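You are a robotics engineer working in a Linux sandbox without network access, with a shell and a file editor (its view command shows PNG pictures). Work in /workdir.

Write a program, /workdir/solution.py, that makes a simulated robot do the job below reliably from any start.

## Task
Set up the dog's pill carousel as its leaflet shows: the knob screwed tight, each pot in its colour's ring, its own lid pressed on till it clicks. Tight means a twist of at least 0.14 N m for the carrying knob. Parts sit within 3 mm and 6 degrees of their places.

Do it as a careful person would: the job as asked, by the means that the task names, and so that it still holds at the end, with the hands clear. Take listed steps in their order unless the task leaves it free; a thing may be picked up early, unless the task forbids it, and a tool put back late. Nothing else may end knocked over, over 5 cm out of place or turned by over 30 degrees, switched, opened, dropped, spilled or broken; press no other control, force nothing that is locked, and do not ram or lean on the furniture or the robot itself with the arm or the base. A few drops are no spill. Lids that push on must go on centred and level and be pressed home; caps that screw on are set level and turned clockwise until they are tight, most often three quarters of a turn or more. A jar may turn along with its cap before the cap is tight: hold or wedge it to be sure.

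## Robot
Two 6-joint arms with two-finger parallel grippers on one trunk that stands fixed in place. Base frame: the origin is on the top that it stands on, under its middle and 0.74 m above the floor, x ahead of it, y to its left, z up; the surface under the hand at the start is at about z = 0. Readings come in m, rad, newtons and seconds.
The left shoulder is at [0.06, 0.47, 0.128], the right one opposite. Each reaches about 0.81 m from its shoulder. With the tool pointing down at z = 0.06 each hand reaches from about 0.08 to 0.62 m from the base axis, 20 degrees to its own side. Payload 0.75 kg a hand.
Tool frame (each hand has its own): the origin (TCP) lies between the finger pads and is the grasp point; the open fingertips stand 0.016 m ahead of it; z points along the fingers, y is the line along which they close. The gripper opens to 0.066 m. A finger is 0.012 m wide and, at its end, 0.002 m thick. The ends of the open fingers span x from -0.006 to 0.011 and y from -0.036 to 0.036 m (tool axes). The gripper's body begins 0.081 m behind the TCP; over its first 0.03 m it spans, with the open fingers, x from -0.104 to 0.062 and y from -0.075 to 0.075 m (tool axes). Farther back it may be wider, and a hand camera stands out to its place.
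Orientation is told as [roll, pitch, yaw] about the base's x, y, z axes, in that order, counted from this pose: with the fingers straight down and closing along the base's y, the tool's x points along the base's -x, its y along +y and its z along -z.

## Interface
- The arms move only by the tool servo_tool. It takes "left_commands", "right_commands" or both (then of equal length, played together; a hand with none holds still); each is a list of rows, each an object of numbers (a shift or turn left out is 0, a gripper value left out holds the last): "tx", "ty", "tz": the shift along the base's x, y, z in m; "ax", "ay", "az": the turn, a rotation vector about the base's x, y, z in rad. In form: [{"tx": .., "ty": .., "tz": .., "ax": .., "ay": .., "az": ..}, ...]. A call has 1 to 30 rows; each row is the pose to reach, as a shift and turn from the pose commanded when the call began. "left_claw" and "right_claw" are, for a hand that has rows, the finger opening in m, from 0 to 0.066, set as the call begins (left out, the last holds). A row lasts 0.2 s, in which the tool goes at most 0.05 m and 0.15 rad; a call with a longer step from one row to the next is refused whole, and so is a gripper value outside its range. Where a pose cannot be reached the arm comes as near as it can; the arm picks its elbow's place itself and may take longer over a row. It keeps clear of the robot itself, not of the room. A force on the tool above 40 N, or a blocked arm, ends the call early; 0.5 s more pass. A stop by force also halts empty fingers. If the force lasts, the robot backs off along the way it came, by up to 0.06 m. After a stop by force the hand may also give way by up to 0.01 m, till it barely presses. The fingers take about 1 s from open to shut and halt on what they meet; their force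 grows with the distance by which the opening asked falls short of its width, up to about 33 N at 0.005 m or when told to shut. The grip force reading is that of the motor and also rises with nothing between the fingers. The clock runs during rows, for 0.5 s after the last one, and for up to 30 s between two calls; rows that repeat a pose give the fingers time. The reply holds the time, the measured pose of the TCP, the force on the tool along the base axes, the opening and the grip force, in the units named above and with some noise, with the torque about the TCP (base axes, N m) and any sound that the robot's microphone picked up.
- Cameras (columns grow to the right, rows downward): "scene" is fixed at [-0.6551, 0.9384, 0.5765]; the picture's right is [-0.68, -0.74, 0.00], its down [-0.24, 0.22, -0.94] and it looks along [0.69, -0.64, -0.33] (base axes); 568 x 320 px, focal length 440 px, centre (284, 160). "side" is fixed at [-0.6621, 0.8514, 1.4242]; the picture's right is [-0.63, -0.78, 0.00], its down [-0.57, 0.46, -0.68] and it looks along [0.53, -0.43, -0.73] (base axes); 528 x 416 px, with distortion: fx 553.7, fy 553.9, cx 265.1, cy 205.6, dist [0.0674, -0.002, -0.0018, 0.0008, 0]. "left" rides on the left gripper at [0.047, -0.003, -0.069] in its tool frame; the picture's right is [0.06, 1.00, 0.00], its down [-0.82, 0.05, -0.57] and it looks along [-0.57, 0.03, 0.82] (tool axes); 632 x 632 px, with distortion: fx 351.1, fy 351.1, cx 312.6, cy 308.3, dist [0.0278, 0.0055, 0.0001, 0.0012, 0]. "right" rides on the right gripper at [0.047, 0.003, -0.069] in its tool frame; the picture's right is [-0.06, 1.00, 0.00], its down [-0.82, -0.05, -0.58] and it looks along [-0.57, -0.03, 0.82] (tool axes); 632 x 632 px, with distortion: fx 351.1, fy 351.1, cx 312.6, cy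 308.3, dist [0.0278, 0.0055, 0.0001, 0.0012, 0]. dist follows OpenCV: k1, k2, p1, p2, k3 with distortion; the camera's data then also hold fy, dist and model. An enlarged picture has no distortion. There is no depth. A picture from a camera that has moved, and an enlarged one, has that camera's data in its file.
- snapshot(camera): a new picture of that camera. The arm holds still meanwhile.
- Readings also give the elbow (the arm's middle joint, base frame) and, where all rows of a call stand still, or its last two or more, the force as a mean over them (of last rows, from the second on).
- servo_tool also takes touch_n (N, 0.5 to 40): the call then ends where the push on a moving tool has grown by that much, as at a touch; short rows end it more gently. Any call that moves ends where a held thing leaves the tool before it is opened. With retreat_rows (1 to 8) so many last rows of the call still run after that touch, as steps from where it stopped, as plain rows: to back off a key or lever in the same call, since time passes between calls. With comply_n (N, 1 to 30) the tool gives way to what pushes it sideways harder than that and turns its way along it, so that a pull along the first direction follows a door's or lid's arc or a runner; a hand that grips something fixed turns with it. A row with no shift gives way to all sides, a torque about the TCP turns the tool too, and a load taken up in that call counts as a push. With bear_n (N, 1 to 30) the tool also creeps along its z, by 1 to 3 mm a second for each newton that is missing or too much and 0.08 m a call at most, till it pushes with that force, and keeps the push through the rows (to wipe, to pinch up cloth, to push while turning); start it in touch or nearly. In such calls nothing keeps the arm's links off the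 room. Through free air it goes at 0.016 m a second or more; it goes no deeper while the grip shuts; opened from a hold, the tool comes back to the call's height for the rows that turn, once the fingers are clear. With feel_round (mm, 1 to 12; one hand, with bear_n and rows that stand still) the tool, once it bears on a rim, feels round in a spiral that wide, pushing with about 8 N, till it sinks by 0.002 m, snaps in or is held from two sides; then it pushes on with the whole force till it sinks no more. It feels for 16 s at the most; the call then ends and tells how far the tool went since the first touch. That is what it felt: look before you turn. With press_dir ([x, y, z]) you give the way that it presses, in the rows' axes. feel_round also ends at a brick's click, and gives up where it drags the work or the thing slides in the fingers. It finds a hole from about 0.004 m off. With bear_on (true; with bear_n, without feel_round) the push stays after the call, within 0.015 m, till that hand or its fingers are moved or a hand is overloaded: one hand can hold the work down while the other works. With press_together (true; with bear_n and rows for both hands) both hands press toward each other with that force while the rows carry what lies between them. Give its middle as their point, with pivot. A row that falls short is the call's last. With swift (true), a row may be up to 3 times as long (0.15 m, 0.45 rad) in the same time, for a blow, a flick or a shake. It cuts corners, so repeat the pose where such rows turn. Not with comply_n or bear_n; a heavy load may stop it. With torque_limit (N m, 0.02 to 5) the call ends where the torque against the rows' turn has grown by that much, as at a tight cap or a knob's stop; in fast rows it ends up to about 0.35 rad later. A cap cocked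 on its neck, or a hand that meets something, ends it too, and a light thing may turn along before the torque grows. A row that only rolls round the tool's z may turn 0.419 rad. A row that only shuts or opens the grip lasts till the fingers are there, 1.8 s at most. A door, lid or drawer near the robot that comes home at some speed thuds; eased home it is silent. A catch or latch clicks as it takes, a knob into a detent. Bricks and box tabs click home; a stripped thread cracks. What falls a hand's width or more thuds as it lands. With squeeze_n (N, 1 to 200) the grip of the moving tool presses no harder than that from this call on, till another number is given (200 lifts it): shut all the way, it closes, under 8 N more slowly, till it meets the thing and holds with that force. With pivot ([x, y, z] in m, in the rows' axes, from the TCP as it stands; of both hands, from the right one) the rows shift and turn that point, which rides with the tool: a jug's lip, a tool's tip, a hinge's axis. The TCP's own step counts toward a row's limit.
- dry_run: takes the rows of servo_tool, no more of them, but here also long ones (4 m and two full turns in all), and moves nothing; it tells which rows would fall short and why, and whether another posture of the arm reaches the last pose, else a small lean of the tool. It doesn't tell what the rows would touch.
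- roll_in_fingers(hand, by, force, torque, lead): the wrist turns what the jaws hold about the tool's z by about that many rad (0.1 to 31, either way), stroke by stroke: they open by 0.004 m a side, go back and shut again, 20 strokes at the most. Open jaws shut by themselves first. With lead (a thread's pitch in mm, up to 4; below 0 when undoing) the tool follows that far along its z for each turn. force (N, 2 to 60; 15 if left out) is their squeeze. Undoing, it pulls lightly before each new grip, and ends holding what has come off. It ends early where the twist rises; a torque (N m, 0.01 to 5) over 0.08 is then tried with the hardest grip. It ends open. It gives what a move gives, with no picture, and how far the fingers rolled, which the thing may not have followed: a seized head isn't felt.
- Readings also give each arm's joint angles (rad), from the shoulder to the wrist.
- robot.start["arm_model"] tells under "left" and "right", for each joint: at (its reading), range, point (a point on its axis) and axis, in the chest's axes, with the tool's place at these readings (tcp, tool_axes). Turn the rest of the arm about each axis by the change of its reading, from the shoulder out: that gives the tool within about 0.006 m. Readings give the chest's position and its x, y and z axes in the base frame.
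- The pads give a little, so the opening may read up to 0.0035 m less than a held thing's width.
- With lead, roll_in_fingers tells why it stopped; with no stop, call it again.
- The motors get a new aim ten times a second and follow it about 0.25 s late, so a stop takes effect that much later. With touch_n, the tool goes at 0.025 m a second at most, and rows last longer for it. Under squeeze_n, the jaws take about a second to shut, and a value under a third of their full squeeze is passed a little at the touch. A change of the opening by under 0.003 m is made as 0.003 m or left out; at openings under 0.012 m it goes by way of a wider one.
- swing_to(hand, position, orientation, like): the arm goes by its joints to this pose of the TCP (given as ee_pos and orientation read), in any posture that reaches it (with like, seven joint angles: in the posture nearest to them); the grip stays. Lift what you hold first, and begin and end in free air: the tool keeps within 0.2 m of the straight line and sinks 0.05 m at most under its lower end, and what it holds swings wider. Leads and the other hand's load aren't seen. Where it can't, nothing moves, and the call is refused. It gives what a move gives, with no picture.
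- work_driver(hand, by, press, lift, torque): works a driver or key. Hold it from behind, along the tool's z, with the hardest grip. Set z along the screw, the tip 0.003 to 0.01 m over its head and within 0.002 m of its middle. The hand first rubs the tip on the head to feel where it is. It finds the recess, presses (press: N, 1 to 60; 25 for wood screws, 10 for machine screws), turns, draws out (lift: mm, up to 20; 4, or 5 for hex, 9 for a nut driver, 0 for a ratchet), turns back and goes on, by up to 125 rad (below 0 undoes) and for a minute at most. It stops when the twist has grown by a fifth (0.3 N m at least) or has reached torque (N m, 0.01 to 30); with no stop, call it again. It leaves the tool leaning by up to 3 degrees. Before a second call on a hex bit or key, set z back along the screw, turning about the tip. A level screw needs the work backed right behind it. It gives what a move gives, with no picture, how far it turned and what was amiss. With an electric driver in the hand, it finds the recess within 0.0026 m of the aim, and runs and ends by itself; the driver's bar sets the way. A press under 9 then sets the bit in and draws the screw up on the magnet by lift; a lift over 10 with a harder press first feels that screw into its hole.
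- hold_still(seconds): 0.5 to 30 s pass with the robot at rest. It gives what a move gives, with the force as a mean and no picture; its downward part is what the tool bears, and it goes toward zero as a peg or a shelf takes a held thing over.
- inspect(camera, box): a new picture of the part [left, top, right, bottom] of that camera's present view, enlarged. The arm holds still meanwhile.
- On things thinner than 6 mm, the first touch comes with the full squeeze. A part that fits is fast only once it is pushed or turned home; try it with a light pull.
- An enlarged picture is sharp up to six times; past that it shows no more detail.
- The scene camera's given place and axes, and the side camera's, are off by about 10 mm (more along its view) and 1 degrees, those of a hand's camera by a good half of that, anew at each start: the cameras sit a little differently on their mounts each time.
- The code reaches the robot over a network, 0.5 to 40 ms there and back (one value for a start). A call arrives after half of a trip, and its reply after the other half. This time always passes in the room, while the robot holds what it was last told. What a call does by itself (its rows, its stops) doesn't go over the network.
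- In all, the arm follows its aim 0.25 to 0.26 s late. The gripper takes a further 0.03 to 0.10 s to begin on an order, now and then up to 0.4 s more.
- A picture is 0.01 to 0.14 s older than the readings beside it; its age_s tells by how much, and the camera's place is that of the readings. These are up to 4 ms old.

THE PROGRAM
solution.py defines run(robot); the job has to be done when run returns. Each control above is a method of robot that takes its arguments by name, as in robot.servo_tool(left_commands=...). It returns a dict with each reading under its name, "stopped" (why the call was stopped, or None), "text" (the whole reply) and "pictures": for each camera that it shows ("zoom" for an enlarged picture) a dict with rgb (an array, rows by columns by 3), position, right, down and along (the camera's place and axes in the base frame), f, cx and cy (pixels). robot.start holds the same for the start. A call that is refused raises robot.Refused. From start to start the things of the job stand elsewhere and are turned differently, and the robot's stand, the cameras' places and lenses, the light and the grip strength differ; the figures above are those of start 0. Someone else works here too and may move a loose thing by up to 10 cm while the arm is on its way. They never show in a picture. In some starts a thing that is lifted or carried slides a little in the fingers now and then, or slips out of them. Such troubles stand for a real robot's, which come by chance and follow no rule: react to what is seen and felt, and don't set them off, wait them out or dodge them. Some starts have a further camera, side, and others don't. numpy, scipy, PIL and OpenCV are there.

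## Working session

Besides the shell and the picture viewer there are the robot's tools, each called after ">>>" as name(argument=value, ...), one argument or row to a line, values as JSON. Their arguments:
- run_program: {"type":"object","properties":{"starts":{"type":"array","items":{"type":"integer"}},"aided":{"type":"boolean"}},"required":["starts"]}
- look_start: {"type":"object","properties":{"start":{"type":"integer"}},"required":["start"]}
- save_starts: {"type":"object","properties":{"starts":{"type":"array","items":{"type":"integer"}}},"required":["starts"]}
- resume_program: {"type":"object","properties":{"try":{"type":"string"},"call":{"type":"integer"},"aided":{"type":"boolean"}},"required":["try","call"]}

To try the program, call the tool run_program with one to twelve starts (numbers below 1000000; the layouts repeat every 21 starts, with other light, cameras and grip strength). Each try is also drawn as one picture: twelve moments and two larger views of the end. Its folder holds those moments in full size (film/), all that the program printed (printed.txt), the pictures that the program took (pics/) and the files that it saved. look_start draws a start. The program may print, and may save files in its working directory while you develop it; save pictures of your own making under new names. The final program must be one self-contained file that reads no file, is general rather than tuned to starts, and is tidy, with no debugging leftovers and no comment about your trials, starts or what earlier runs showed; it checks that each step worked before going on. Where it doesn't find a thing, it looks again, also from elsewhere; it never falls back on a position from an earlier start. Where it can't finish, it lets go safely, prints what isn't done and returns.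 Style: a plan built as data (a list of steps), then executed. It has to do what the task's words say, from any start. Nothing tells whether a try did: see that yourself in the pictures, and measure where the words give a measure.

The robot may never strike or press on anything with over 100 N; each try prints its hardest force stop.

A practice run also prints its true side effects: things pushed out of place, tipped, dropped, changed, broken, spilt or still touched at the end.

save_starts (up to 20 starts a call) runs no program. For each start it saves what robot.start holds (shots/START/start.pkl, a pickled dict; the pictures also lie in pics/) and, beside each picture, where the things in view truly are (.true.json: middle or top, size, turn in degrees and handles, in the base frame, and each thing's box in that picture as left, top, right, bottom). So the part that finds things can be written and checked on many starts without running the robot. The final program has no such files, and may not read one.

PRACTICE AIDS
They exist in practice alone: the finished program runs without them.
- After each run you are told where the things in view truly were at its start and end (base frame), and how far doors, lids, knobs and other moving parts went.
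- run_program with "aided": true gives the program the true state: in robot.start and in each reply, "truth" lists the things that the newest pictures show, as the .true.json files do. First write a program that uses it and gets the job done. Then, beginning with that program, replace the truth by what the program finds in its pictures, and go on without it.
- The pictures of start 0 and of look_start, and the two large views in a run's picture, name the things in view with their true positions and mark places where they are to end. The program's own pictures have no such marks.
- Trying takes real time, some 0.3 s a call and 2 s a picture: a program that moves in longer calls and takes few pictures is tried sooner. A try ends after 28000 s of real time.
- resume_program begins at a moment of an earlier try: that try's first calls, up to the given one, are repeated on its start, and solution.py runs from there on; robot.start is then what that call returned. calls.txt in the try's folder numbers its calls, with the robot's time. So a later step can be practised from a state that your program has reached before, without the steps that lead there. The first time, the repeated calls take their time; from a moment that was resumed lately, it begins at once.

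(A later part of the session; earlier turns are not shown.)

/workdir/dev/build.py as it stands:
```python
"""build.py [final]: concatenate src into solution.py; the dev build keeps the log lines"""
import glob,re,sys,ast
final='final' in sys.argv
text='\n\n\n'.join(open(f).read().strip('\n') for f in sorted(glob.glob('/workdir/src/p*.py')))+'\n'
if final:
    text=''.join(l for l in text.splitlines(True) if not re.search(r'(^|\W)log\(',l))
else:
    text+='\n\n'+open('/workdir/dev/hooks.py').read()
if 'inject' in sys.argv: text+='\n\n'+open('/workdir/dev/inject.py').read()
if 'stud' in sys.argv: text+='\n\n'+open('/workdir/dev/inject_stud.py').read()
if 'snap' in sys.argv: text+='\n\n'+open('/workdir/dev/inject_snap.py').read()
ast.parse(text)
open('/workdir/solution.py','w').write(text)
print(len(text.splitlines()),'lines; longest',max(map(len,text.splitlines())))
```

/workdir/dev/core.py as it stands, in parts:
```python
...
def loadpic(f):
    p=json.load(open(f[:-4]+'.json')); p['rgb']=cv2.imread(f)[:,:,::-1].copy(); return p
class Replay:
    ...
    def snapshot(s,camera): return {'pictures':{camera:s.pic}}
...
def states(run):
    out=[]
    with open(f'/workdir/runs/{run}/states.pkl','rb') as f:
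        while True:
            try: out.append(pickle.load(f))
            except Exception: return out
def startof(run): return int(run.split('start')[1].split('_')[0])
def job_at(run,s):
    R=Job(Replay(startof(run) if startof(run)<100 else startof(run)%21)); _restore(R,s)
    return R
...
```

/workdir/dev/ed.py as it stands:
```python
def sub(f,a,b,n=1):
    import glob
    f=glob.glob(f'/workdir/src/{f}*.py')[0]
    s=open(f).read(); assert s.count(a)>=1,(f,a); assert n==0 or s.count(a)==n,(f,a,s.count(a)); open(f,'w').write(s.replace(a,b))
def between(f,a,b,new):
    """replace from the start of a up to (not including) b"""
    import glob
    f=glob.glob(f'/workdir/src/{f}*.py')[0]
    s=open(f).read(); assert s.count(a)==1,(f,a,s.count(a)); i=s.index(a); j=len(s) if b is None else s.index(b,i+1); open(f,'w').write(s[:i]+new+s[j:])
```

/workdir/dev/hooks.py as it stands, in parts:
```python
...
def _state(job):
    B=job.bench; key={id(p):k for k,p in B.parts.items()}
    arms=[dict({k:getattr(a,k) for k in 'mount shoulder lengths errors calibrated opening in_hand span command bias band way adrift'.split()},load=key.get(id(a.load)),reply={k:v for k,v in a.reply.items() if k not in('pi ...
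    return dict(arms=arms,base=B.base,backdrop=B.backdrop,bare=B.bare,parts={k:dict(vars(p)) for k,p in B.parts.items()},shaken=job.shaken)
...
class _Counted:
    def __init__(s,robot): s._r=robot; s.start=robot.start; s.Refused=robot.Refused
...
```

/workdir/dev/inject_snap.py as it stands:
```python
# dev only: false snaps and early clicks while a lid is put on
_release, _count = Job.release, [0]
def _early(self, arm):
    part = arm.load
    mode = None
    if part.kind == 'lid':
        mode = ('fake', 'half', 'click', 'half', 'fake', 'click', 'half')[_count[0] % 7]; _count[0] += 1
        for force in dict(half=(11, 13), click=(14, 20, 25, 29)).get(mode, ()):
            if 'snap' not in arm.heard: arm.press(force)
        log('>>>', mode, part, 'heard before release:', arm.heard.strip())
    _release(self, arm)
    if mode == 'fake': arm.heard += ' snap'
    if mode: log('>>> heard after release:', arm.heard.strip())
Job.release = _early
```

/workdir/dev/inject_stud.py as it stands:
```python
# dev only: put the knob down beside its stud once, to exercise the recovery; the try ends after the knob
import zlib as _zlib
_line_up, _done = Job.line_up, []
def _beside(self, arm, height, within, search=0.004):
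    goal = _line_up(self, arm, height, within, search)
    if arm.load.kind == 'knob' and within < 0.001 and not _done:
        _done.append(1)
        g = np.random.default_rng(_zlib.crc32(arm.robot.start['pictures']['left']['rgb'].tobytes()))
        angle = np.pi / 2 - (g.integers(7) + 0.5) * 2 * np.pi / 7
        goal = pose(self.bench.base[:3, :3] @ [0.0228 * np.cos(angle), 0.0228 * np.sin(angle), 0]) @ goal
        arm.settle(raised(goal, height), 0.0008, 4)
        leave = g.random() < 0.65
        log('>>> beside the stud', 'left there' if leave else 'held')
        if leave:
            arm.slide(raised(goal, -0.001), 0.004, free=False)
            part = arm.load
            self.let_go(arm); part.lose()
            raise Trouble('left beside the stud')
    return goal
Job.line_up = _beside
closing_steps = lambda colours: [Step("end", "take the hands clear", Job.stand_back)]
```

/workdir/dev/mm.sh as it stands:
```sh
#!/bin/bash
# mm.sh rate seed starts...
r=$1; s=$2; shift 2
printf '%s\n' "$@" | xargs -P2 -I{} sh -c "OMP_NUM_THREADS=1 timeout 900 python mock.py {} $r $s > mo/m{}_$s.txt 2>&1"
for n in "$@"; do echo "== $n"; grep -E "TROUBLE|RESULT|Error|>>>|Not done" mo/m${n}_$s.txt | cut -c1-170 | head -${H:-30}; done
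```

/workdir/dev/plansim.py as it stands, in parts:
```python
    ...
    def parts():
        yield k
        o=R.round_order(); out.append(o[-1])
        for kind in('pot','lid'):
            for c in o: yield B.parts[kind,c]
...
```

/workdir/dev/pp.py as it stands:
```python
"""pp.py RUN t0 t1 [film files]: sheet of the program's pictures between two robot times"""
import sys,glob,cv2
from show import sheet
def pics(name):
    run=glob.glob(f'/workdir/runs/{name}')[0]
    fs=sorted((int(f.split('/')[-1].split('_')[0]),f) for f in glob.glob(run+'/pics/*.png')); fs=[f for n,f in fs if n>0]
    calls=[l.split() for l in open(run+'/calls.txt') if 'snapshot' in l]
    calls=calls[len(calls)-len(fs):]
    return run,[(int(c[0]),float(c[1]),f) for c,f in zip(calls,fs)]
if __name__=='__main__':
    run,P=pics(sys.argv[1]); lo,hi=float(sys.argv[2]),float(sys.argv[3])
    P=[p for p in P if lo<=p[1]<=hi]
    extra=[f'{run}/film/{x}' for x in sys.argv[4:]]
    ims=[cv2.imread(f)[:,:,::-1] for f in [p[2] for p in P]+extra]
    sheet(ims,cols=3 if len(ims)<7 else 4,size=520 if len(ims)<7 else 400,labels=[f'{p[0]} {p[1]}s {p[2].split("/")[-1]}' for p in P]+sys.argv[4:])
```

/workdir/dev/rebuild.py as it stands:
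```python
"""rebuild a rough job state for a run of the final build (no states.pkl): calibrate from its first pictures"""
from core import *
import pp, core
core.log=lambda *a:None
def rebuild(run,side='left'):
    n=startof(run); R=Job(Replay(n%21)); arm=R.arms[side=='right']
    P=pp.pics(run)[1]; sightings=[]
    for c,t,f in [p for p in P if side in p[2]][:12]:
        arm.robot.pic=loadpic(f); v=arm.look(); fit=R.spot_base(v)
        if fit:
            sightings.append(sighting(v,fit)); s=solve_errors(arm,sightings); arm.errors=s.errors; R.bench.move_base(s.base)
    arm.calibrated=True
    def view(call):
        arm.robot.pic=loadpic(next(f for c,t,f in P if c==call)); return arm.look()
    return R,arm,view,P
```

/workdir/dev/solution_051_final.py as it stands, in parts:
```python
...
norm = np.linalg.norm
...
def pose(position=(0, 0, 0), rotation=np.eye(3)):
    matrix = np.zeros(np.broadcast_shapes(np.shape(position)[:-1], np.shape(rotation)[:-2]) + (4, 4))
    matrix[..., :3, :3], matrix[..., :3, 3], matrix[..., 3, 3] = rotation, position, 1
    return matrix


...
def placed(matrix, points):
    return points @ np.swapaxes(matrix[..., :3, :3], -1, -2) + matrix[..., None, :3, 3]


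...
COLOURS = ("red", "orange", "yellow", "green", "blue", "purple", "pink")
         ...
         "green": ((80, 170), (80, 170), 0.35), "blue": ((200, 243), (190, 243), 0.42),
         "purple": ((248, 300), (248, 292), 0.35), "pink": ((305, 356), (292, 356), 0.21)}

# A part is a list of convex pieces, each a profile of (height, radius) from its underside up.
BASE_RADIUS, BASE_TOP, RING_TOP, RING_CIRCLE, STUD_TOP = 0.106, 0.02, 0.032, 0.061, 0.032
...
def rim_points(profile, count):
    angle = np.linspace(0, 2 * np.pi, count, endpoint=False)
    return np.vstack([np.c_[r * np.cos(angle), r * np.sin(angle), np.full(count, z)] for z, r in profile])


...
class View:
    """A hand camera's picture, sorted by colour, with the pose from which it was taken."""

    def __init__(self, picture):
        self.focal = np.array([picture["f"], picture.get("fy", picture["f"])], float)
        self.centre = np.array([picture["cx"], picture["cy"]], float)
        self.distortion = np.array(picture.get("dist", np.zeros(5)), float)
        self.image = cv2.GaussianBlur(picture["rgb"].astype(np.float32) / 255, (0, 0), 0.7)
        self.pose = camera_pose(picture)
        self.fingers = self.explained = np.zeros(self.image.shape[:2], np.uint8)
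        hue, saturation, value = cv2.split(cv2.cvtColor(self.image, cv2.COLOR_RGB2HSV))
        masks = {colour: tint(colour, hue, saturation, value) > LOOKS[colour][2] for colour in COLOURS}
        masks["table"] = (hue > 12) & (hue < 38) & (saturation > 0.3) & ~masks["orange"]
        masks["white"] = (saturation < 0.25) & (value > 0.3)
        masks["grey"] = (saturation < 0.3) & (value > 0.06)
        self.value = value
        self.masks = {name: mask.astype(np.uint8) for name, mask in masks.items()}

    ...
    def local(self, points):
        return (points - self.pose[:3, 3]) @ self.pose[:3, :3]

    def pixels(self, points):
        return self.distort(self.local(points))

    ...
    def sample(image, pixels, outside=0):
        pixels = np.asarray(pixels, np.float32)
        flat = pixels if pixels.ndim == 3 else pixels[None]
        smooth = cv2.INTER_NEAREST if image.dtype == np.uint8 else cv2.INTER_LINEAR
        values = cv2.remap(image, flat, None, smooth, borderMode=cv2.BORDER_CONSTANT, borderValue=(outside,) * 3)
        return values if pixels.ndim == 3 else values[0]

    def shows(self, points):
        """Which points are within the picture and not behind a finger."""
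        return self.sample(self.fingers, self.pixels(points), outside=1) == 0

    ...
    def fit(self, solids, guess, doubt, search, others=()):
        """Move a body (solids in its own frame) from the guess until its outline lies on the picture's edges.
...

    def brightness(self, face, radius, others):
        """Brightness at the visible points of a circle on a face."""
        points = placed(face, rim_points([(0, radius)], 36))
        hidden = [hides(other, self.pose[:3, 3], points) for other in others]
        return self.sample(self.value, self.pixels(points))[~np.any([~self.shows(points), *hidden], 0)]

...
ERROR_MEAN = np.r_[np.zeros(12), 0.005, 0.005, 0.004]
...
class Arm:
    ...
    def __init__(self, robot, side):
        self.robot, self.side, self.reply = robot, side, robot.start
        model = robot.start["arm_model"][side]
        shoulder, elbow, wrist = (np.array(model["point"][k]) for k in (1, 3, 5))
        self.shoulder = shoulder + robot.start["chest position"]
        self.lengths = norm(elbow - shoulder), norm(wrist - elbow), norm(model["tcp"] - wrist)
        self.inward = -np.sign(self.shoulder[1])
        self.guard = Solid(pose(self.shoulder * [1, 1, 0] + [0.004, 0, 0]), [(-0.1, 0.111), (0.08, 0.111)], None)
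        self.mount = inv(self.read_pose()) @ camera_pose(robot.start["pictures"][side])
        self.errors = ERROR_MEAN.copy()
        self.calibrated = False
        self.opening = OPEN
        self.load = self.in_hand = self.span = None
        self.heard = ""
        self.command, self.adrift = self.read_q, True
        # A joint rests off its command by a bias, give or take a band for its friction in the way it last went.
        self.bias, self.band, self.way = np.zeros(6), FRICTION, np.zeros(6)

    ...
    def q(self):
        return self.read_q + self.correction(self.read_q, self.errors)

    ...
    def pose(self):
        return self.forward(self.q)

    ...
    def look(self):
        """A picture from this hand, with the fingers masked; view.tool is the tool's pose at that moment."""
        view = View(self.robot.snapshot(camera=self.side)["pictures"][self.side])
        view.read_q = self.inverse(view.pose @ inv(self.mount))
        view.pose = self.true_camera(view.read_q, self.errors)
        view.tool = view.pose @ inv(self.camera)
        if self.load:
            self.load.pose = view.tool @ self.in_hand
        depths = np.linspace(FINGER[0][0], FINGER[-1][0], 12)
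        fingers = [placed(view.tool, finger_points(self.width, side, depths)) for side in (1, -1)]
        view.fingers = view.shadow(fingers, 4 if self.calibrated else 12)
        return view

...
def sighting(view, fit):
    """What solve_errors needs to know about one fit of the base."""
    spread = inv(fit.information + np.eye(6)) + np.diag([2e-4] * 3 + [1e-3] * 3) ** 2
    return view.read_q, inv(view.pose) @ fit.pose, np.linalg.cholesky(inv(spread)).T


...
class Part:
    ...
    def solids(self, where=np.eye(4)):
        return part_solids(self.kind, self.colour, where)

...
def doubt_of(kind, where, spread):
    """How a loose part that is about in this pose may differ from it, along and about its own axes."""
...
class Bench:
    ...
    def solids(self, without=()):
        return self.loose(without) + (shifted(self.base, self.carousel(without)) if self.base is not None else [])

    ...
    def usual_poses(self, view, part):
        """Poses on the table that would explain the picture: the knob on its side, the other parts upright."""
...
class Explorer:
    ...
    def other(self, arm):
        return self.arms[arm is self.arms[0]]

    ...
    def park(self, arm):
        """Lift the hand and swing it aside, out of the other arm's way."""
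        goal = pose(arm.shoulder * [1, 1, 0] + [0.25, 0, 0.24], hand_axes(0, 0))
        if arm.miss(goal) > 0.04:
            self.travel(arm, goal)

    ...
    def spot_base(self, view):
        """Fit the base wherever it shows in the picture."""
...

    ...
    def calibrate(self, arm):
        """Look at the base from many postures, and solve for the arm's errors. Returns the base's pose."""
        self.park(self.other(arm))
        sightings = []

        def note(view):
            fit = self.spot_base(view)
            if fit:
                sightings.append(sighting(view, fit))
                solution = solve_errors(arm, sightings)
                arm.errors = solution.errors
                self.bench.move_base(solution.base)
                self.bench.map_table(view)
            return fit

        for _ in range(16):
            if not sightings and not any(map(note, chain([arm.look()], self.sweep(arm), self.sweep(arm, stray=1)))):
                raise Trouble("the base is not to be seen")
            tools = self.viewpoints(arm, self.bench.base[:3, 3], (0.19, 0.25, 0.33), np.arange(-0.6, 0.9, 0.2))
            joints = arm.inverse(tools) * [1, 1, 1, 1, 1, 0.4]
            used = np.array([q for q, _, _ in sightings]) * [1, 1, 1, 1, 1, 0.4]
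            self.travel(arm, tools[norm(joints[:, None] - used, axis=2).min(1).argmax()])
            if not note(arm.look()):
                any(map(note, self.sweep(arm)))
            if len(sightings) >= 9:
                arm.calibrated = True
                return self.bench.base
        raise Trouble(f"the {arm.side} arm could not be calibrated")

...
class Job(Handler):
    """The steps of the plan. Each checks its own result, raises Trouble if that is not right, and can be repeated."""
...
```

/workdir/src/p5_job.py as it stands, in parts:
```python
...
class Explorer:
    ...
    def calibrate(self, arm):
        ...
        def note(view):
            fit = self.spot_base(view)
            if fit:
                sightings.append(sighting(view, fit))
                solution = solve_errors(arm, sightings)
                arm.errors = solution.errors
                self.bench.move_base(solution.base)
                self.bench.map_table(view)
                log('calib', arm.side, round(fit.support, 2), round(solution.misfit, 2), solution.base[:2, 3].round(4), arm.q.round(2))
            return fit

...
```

```bash
cd /workdir/dev; cat > t.py <<'E'
from ed import *
sub('p1','''         "purple": ((248, 300), (248, 292), 0.35), "pink": ((305, 356), (292, 356), 0.21)}
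''','''         "purple": ((248, 300), (248, 292), 0.35), "pink": ((305, 356), (292, 356), 0.21)}
BASE_WHITE = np.array([1.017, 1.005, 0.978])
''')
sub('p2','''    def __init__(self, picture):
''','''    def __init__(self, picture, balance):
        """balance holds the gains that undo the camera's colour cast; what is overexposed stays so."""
''')
sub('p2','''        self.image = cv2.GaussianBlur(picture["rgb"].astype(np.float32) / 255, (0, 0), 0.7)
''','''        self.raw = cv2.GaussianBlur(picture["rgb"].astype(np.float32) / 255, (0, 0), 0.7)
        self.image = self.raw * np.float32(balance) ** (1 - self.raw ** 8)
''')
sub('p2','''    def brightness(self, face, radius, others):
''','''    def whites(self, base):
        """The camera's rendering of the base's white, each at unit brightness, wherever that is well exposed."""
        points = placed(base, rim_points([(BASE_TOP, 0.02), (BASE_TOP, 0.1)], 40))
        shades = self.sample(self.raw, self.pixels(points))[self.shows(points)]
        return [shade / shade.mean() for shade in shades if shade.min() > 0.25 and shade.max() < 0.95]

    def brightness(self, face, radius, others):
''')
sub('p3','''        self.errors = ERROR_MEAN.copy()
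''','''        self.errors, self.balance = ERROR_MEAN.copy(), np.ones(3)
''')
sub('p3','''View(self.robot.snapshot(camera=self.side)["pictures"][self.side])''','''View(self.robot.snapshot(camera=self.side)["pictures"][self.side], self.balance)''')
sub('p5','''        """Look at the base from many postures, and solve for the arm's errors. Returns the base's pose."""
        self.park(self.other(arm))
        sightings = []
''','''        """Look at the base from many postures, for the arm's errors and its camera's cast. Returns the base's pose."""
        self.park(self.other(arm))
        sightings, whites = [], []
''')
sub('p5','''                sightings.append(sighting(view, fit))
''','''                whites.extend(view.whites(fit.pose))
                if len(whites) > 30:
                    arm.balance = BASE_WHITE / np.median(whites, 0)
                sightings.append(sighting(view, fit))
''')
sub('p5',"solution.base[:2, 3].round(4), arm.q.round(2))","solution.base[:2, 3].round(4), arm.q.round(2), arm.balance.round(3))")
E
python t.py; sed -i "s/'mount shoulder lengths errors /'mount shoulder lengths errors balance /" hooks.py
cat > wb.py <<'E'
"""wb.py OUT mode runs...: supports of all near things in the pictures of dev runs"""
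import sys,core,pp
from core import *
from multiprocessing import Pool
core.log=lambda *a:None
CAM={(r,s):rows for r,s,rows in pickle.load(open('cams.pkl','rb'))}
def balance(run,side):
    R=Job(Replay(startof(run)%21)); arm=R.arms[side=='right']; W=[]
    for c,t,f in [p for p in pp.pics(run)[1] if side in p[2]][:9]:
        arm.robot.pic=loadpic(f); v=arm.look(); fit=R.spot_base(v)
        if fit: W+=v.whites(fit.pose)
        if len(W)>200: break
    return BASE_WHITE/np.median(W,0)
def one(a):
    run,knobonly=a; cv2.setNumThreads(1); S=states(run); F={c:f for c,t,f in pp.pics(run)[1]}; out=[]
    B={s:balance(run,s) for s in('left','right')}; step=''
    for i,(n,side,s) in enumerate(S[:-1]):
        if side not in B: step=side; continue
        if step in('calibrate the arms','survey the table') or knobonly and 'knob' not in step: continue
        if not knobonly and 'knob' not in step and i%2: continue
        R=job_at(run,s); arm=R.arms[side=='right']; arm.robot.pic=loadpic(F[n]); V=[]
        for b in(np.ones(3),B[side]): arm.balance=b; V.append(arm.look())
        kind,colour=('knob','grey') if 'knob' in step else (('pot' if 'pot' in step else 'lid'),next((c for c in COLOURS if c in step.split()),None))
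        p=R.bench.parts.get((kind,colour))
        if p and p.pose is not None and norm(V[0].local(p.middle))<.35:
            f=[v.fit(p.solids(),p.pose,doubt_of(kind,p.pose,.003),.004,R.bench.solids([p])) for v in V]
            if f[0].count>30: out.append((run,n,side,kind,colour,'held' if arm.load is p else 'seated' if p.seated else 'loose',[x.support for x in f],norm((f[0].pose-f[1].pose)[:3,3]),B[side]))
    return out
if __name__=='__main__':
    pickle.dump(sum(Pool(2).map(one,[(r,sys.argv[2]=='knob') for r in sys.argv[3:]],1),[]),open(sys.argv[1],'wb'))
E
cat > t.py <<'E'
from core import *
D=pickle.load(open('cams.pkl','rb'))
X=[(np.nanmedian([r[0][0]/r[0][2] for r in rows]),np.median([r[3] for r in rows]),run,side) for run,side,rows in D if os.path.exists(f'../runs/{run}/states.pkl')]
X.sort(); print(len(X)); print([(round(float(a),2),round(float(b),2),r,s) for a,b,r,s in X[:8]+X[-6:]]); X.sort(key=lambda x:-x[1]); print([(round(float(a),2),round(float(b),2),r,s) for a,b,r,s in X[:8]])
E
python t.py
cat > t2.py <<'E'
from rebuild import *
from wb import balance
run='051_start166'
R,arm,view,P=rebuild(run,'right'); knob=R.bench.parts['knob','grey']; B=balance(run,'right'); print(B)
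for c in (97,122,135,130,132):
  row=[]
  for b in (np.ones(3),B):
    arm.balance=b; v=view(c)
    G=[g for g in R.bench.usual_poses(v,knob) if norm(g[:2,3]-[.37,-.38])<.06]; F=[v.fit(knob.solids(),g,doubt_of('knob',g,.01),.008,[]) for g in G]
    row.append([round(float(f.support),2) for f in F])
  print(c,row)
E
python t2.py
```

```text
136
[(0.89, 1.02, '030_start52', 'left'), (0.93, 1.19, '034_start119', 'left'), (0.95, 1.2, '038_start19', 'left'), (0.96, 1.04, '049_start154', 'right'), (0.96, 0.92, '040_start17', 'right'), (0.96, 1.0, '034_start110', 'right'), (0.97, 0.92, '029_start37', 'right'), (0.97, 0.96, '035_start15', 'left'), (1.16, 0.8, '030_start50', 'left'), (1.16, 0.8, '040_start4', 'right'), (1.17, 0.77, '029_start24', 'left'), (1.17, 1.17, '033_start76', 'left'), (1.17, 0.91, '040_start1', 'right'), (1.18, 0.74, '033_start70', 'left')]
[(1.01, 1.28, '033_start71', 'right'), (1.13, 1.24, '029_start31', 'left'), (1.04, 1.22, '034_start119', 'right'), (1.0, 1.21, '033_start68', 'right'), (1.09, 1.21, '029_start30', 'right'), (0.95, 1.2, '038_start19', 'left'), (1.03, 1.2, '030_start57', 'right'), (1.09, 1.2, '033_start78', 'left')]
[1.08658193 0.97472867 0.94800606]
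97 [[0.23, 0.42, 0.15], [0.4, 0.78, 0.22]]
122 [[0.11, 0.26], [0.34, 0.71]]
135 [[0.08, 0.24], [0.37, 0.79]]
130 [[0.19, 0.37, 0.07], [0.35, 0.78, 0.07, 0.15]]
132 [[0.17, 0.41], [0.37, 0.84]]
```

```bash
cd /workdir/dev; OMP_NUM_THREADS=1 timeout 575 python wb.py wb1.pkl all 030_start52 034_start119 038_start19 049_start154 034_start110 035_start15 030_start50 033_start76 033_start70 033_start71 033_start68 029_start31; cat > wbs.py <<'E'
import sys,pickle,numpy as np,collections
D=pickle.load(open(sys.argv[1],'rb')); G=collections.defaultdict(list); H=collections.defaultdict(list)
for run,n,side,kind,colour,state,s,d,b in D:
    if max(s)>.3: G[kind,colour].append(s+[d*1000]); H[run,side,kind,round(float(b[0]/b[2]),2)].append(s+[d*1000])
def show(k,v):
    v=np.array(v); print(k,len(v),'median',np.median(v[:,:2],0).round(2),'p10',np.percentile(v[:,:2],10,axis=0).round(2),'worse',(v[:,1]<v[:,0]-.15).sum(),'better',(v[:,1]>v[:,0]+.15).sum(),'shift',np.percentile(v[:,2],[50,95]).round(2))
for k in sorted(G): show(k,G[k])
for k in sorted(H):
    v=np.array(H[k])
    if abs(np.median(v[:,1]-v[:,0]))>.04 or np.median(v[:,1])<.55: show(k,v)
E
python wbs.py wb1.pkl
```

```text
('knob', 'grey') 247 median [0.66 0.67] p10 [0.47 0.47] worse 0 better 0 shift [0.03 0.14]
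('lid', 'blue') 54 median [0.93 0.91] p10 [0.84 0.83] worse 0 better 0 shift [0.03 0.15]
('lid', 'green') 54 median [0.9  0.89] p10 [0.82 0.81] worse 0 better 0 shift [0.02 0.11]
('lid', 'orange') 72 median [0.92 0.93] p10 [0.81 0.84] worse 0 better 0 shift [0.02 0.24]
('lid', 'pink') 58 median [0.92 0.92] p10 [0.79 0.79] worse 0 better 0 shift [0.02 0.12]
('lid', 'purple') 59 median [0.84 0.83] p10 [0.71 0.7 ] worse 0 better 0 shift [0.03 0.24]
('lid', 'red') 60 median [0.89 0.89] p10 [0.76 0.76] worse 0 better 0 shift [0.02 0.18]
('lid', 'yellow') 53 median [0.93 0.93] p10 [0.88 0.87] worse 0 better 0 shift [0.02 0.27]
('pot', 'blue') 40 median [0.91 0.91] p10 [0.79 0.8 ] worse 0 better 0 shift [0.03 0.52]
('pot', 'green') 47 median [0.89 0.88] p10 [0.77 0.78] worse 0 better 0 shift [0.03 0.36]
('pot', 'orange') 68 median [0.9  0.91] p10 [0.79 0.79] worse 0 better 0 shift [0.03 0.32]
('pot', 'pink') 37 median [0.9  0.92] p10 [0.68 0.7 ] worse 0 better 1 shift [0.04 0.45]
('pot', 'purple') 38 median [0.9  0.91] p10 [0.76 0.77] worse 0 better 2 shift [0.08 1.09]
('pot', 'red') 63 median [0.87 0.89] p10 [0.76 0.76] worse 0 better 0 shift [0.03 0.66]
('pot', 'yellow') 60 median [0.96 0.96] p10 [0.86 0.87] worse 0 better 0 shift [0.02 0.1 ]
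('033_start70', 'left', 'lid', 0.89) 3 median [0.84 0.82] p10 [0.79 0.75] worse 0 better 0 shift [0.18 0.35]
('034_start110', 'right', 'knob', 1.08) 5 median [0.83 0.91] p10 [0.52 0.55] worse 0 better 0 shift [0.03 0.23]
```

```bash
cd /workdir/dev; cat > stress.py <<'E'
"""stress.py OUT runs...: supports under worse cameras"""
import sys,core,pp
from core import *
from multiprocessing import Pool
from wb import balance
core.log=lambda *a:None
rng=np.random.default_rng(0)
def u8(x): return np.clip(x,0,255).round().astype(np.uint8)
MODES=dict(plain=lambda x:x,blur=lambda x:u8(cv2.GaussianBlur(x.astype(np.float32),(0,0),1.0)),dark=lambda x:u8(x*.7),bright=lambda x:u8(x*1.25),grain=lambda x:u8(x+rng.normal(0,5,x.shape)),
           blurdark=lambda x:u8(cv2.GaussianBlur(x.astype(np.float32),(0,0),.9)*.75+rng.normal(0,2,x.shape)))
def one(run):
    cv2.setNumThreads(1); S=states(run); F={c:f for c,t,f in pp.pics(run)[1]}; out=[]
    B={s:balance(run,s) for s in('left','right')}; step=''
    for i,(n,side,s) in enumerate(S[:-1]):
        if side not in B: step=side; continue
        if step in('calibrate the arms','survey the table'): continue
        if 'knob' not in step and (i%3 or 'K' in sys.argv[1]): continue
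        R=job_at(run,s); arm=R.arms[side=='right']; pic=loadpic(F[n]); V=[]; arm.balance=B[side]
        for m in MODES.values(): arm.robot.pic=dict(pic,rgb=m(pic['rgb'])); V.append(arm.look())
        kind,colour=('knob','grey') if 'knob' in step else (('pot' if 'pot' in step else 'lid'),next((c for c in COLOURS if c in step.split()),None))
        p=R.bench.parts.get((kind,colour))
        if p and p.pose is not None and norm(V[0].local(p.middle))<.35:
            f=[v.fit(p.solids(),p.pose,doubt_of(kind,p.pose,.003),.004,R.bench.solids([p])) for v in V]
            if f[0].count>30: out.append((run,n,side,kind,colour,'held' if arm.load is p else 'seated' if p.seated else 'loose',[x.support for x in f],[norm((x.pose-f[0].pose)[:3,3]) for x in f]))
    return out
if __name__=='__main__':
    pickle.dump(sum(Pool(2).map(one,sys.argv[2:],1),[]),open(sys.argv[1],'wb'))
E
cat > sts.py <<'E'
import sys,pickle,numpy as np,collections
np.set_printoptions(linewidth=200,suppress=True)
D=pickle.load(open(sys.argv[1],'rb')); G=collections.defaultdict(list)
print('plain blur dark bright grain blurdark')
for run,n,side,kind,colour,state,s,d in D:
    if max(s)>.3: G[kind,state if kind=='knob' else colour].append(s+d)
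for k in sorted(G):
    v=np.array(G[k]); print(k,len(v),'median',np.median(v[:,:6],0).round(2),'p5',np.percentile(v[:,:6],5,axis=0).round(2),'shift95',(np.percentile(v[:,7:],95,axis=0)*1000).round(1))
E
OMP_NUM_THREADS=1 timeout 575 python stress.py st1.pkl 030_start52 034_start119 038_start19 049_start154 034_start110 035_start15 030_start50 033_start76 033_start71 033_start68; python sts.py st1.pkl
```

```text
plain blur dark bright grain blurdark
('knob', 'held') 54 median [0.72 0.69 0.71 0.71 0.73 0.67] p5 [0.49 0.49 0.5  0.51 0.54 0.48] shift95 [0.4 0.1 0.2 0.3 0.4]
('knob', 'loose') 69 median [0.79 0.69 0.77 0.79 0.77 0.64] p5 [0.58 0.5  0.54 0.6  0.57 0.47] shift95 [0.3 0.2 0.1 0.2 0.4]
('knob', 'seated') 83 median [0.57 0.52 0.57 0.56 0.56 0.53] p5 [0.35 0.29 0.35 0.36 0.33 0.3 ] shift95 [0.6 0.2 0.2 0.3 0.6]
('lid', 'blue') 30 median [0.93 0.93 0.93 0.92 0.93 0.93] p5 [0.8  0.79 0.78 0.76 0.8  0.81] shift95 [0.3 0.1 0.9 0.3 0.2]
('lid', 'green') 31 median [0.92 0.92 0.93 0.92 0.92 0.91] p5 [0.78 0.79 0.76 0.79 0.78 0.77] shift95 [0.2 0.1 0.1 0.2 0.2]
('lid', 'orange') 41 median [0.94 0.94 0.94 0.93 0.94 0.93] p5 [0.79 0.78 0.74 0.76 0.78 0.72] shift95 [0.9 0.7 2.4 1.2 2.5]
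('lid', 'pink') 32 median [0.93 0.93 0.93 0.88 0.94 0.92] p5 [0.7  0.67 0.72 0.64 0.69 0.67] shift95 [0.3 0.1 0.6 0.1 0.2]
('lid', 'purple') 33 median [0.86 0.85 0.84 0.83 0.84 0.83] p5 [0.67 0.65 0.65 0.66 0.71 0.64] shift95 [0.7 0.1 0.9 0.7 0.8]
('lid', 'red') 34 median [0.87 0.86 0.85 0.85 0.87 0.86] p5 [0.67 0.7  0.68 0.66 0.71 0.7 ] shift95 [0.6 0.3 0.3 0.5 1.1]
('lid', 'yellow') 29 median [0.92 0.92 0.92 0.92 0.91 0.92] p5 [0.82 0.79 0.82 0.81 0.83 0.8 ] shift95 [0.4 0.1 0.7 0.2 0.4]
('pot', 'blue') 21 median [0.87 0.88 0.87 0.89 0.87 0.87] p5 [0.8  0.78 0.8  0.81 0.8  0.77] shift95 [0.4 0.7 0.5 0.4 0.5]
('pot', 'green') 27 median [0.89 0.9  0.89 0.9  0.89 0.89] p5 [0.78 0.79 0.73 0.79 0.74 0.71] shift95 [0.7 0.6 0.7 0.9 0.6]
('pot', 'orange') 39 median [0.9  0.9  0.89 0.91 0.9  0.89] p5 [0.78 0.75 0.72 0.7  0.78 0.7 ] shift95 [0.6 0.9 1.5 0.4 1. ]
('pot', 'pink') 24 median [0.95 0.95 0.92 0.86 0.94 0.92] p5 [0.71 0.71 0.71 0.58 0.73 0.7 ] shift95 [0.3 0.1 0.4 0.2 0.3]
('pot', 'purple') 22 median [0.9  0.88 0.89 0.89 0.88 0.88] p5 [0.79 0.78 0.78 0.76 0.76 0.74] shift95 [0.3 0.2 1.7 0.3 0.4]
('pot', 'red') 38 median [0.91 0.9  0.9  0.89 0.87 0.91] p5 [0.75 0.76 0.76 0.75 0.75 0.76] shift95 [0.4 0.2 0.3 0.3 0.4]
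('pot', 'yellow') 34 median [0.95 0.95 0.95 0.91 0.95 0.92] p5 [0.84 0.84 0.83 0.83 0.82 0.84] shift95 [0.4 0.1 0.3 0.1 0.3]
```

```bash
cd /workdir/dev; timeout 560 ./mm.sh 0.1 2 5 19; grep -h "calib " mo/m5_2.txt | tail -2; cd ..; python dev/build.py final; cp -r src src_bak_052; cp solution.py dev/solution_052_final.py; grep -n -E "log\(|_dump" solution.py
```

```text
== 5
>>> drop the orange pot up [0.403 0.27  0.13 ]
TROUBLE seat the orange pot the orange pot has slipped 551.1 
>>> drop the pink lid up [ 0.172 -0.013  0.168]
TROUBLE press the pink lid on the pink lid has slipped 840.3 
>>> slide the pink lid
>>> moved the green lid [-0.022  0.063  0.   ]
>>> moved the yellow lid [ 0.005 -0.033  0.   ]
TROUBLE press the yellow lid on the yellow lid has moved 1022.5 
TROUBLE press the green lid on the green lid has moved 1073.9 
RESULT ['5', '0.1', '2'] [] 1214 61
== 19
>>> drop the orange pot over [0.063 0.071 0.085]
TROUBLE seat the orange pot the orange pot has slipped 635.2 
RESULT ['19', '0.1', '2'] [] 1236 59
calib right 0.99 0.1 [0.3339 0.0188] [0.54 0.65 0.99 0.8  1.51 1.53] [1.011 0.999 0.99 ]
calib right 1.0 0.09 [0.3339 0.0188] [ 1.38  0.71  0.99 -0.6   1.36 -1.65] [1.011 0.999 0.99 ]
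1932 lines; longest 120
```

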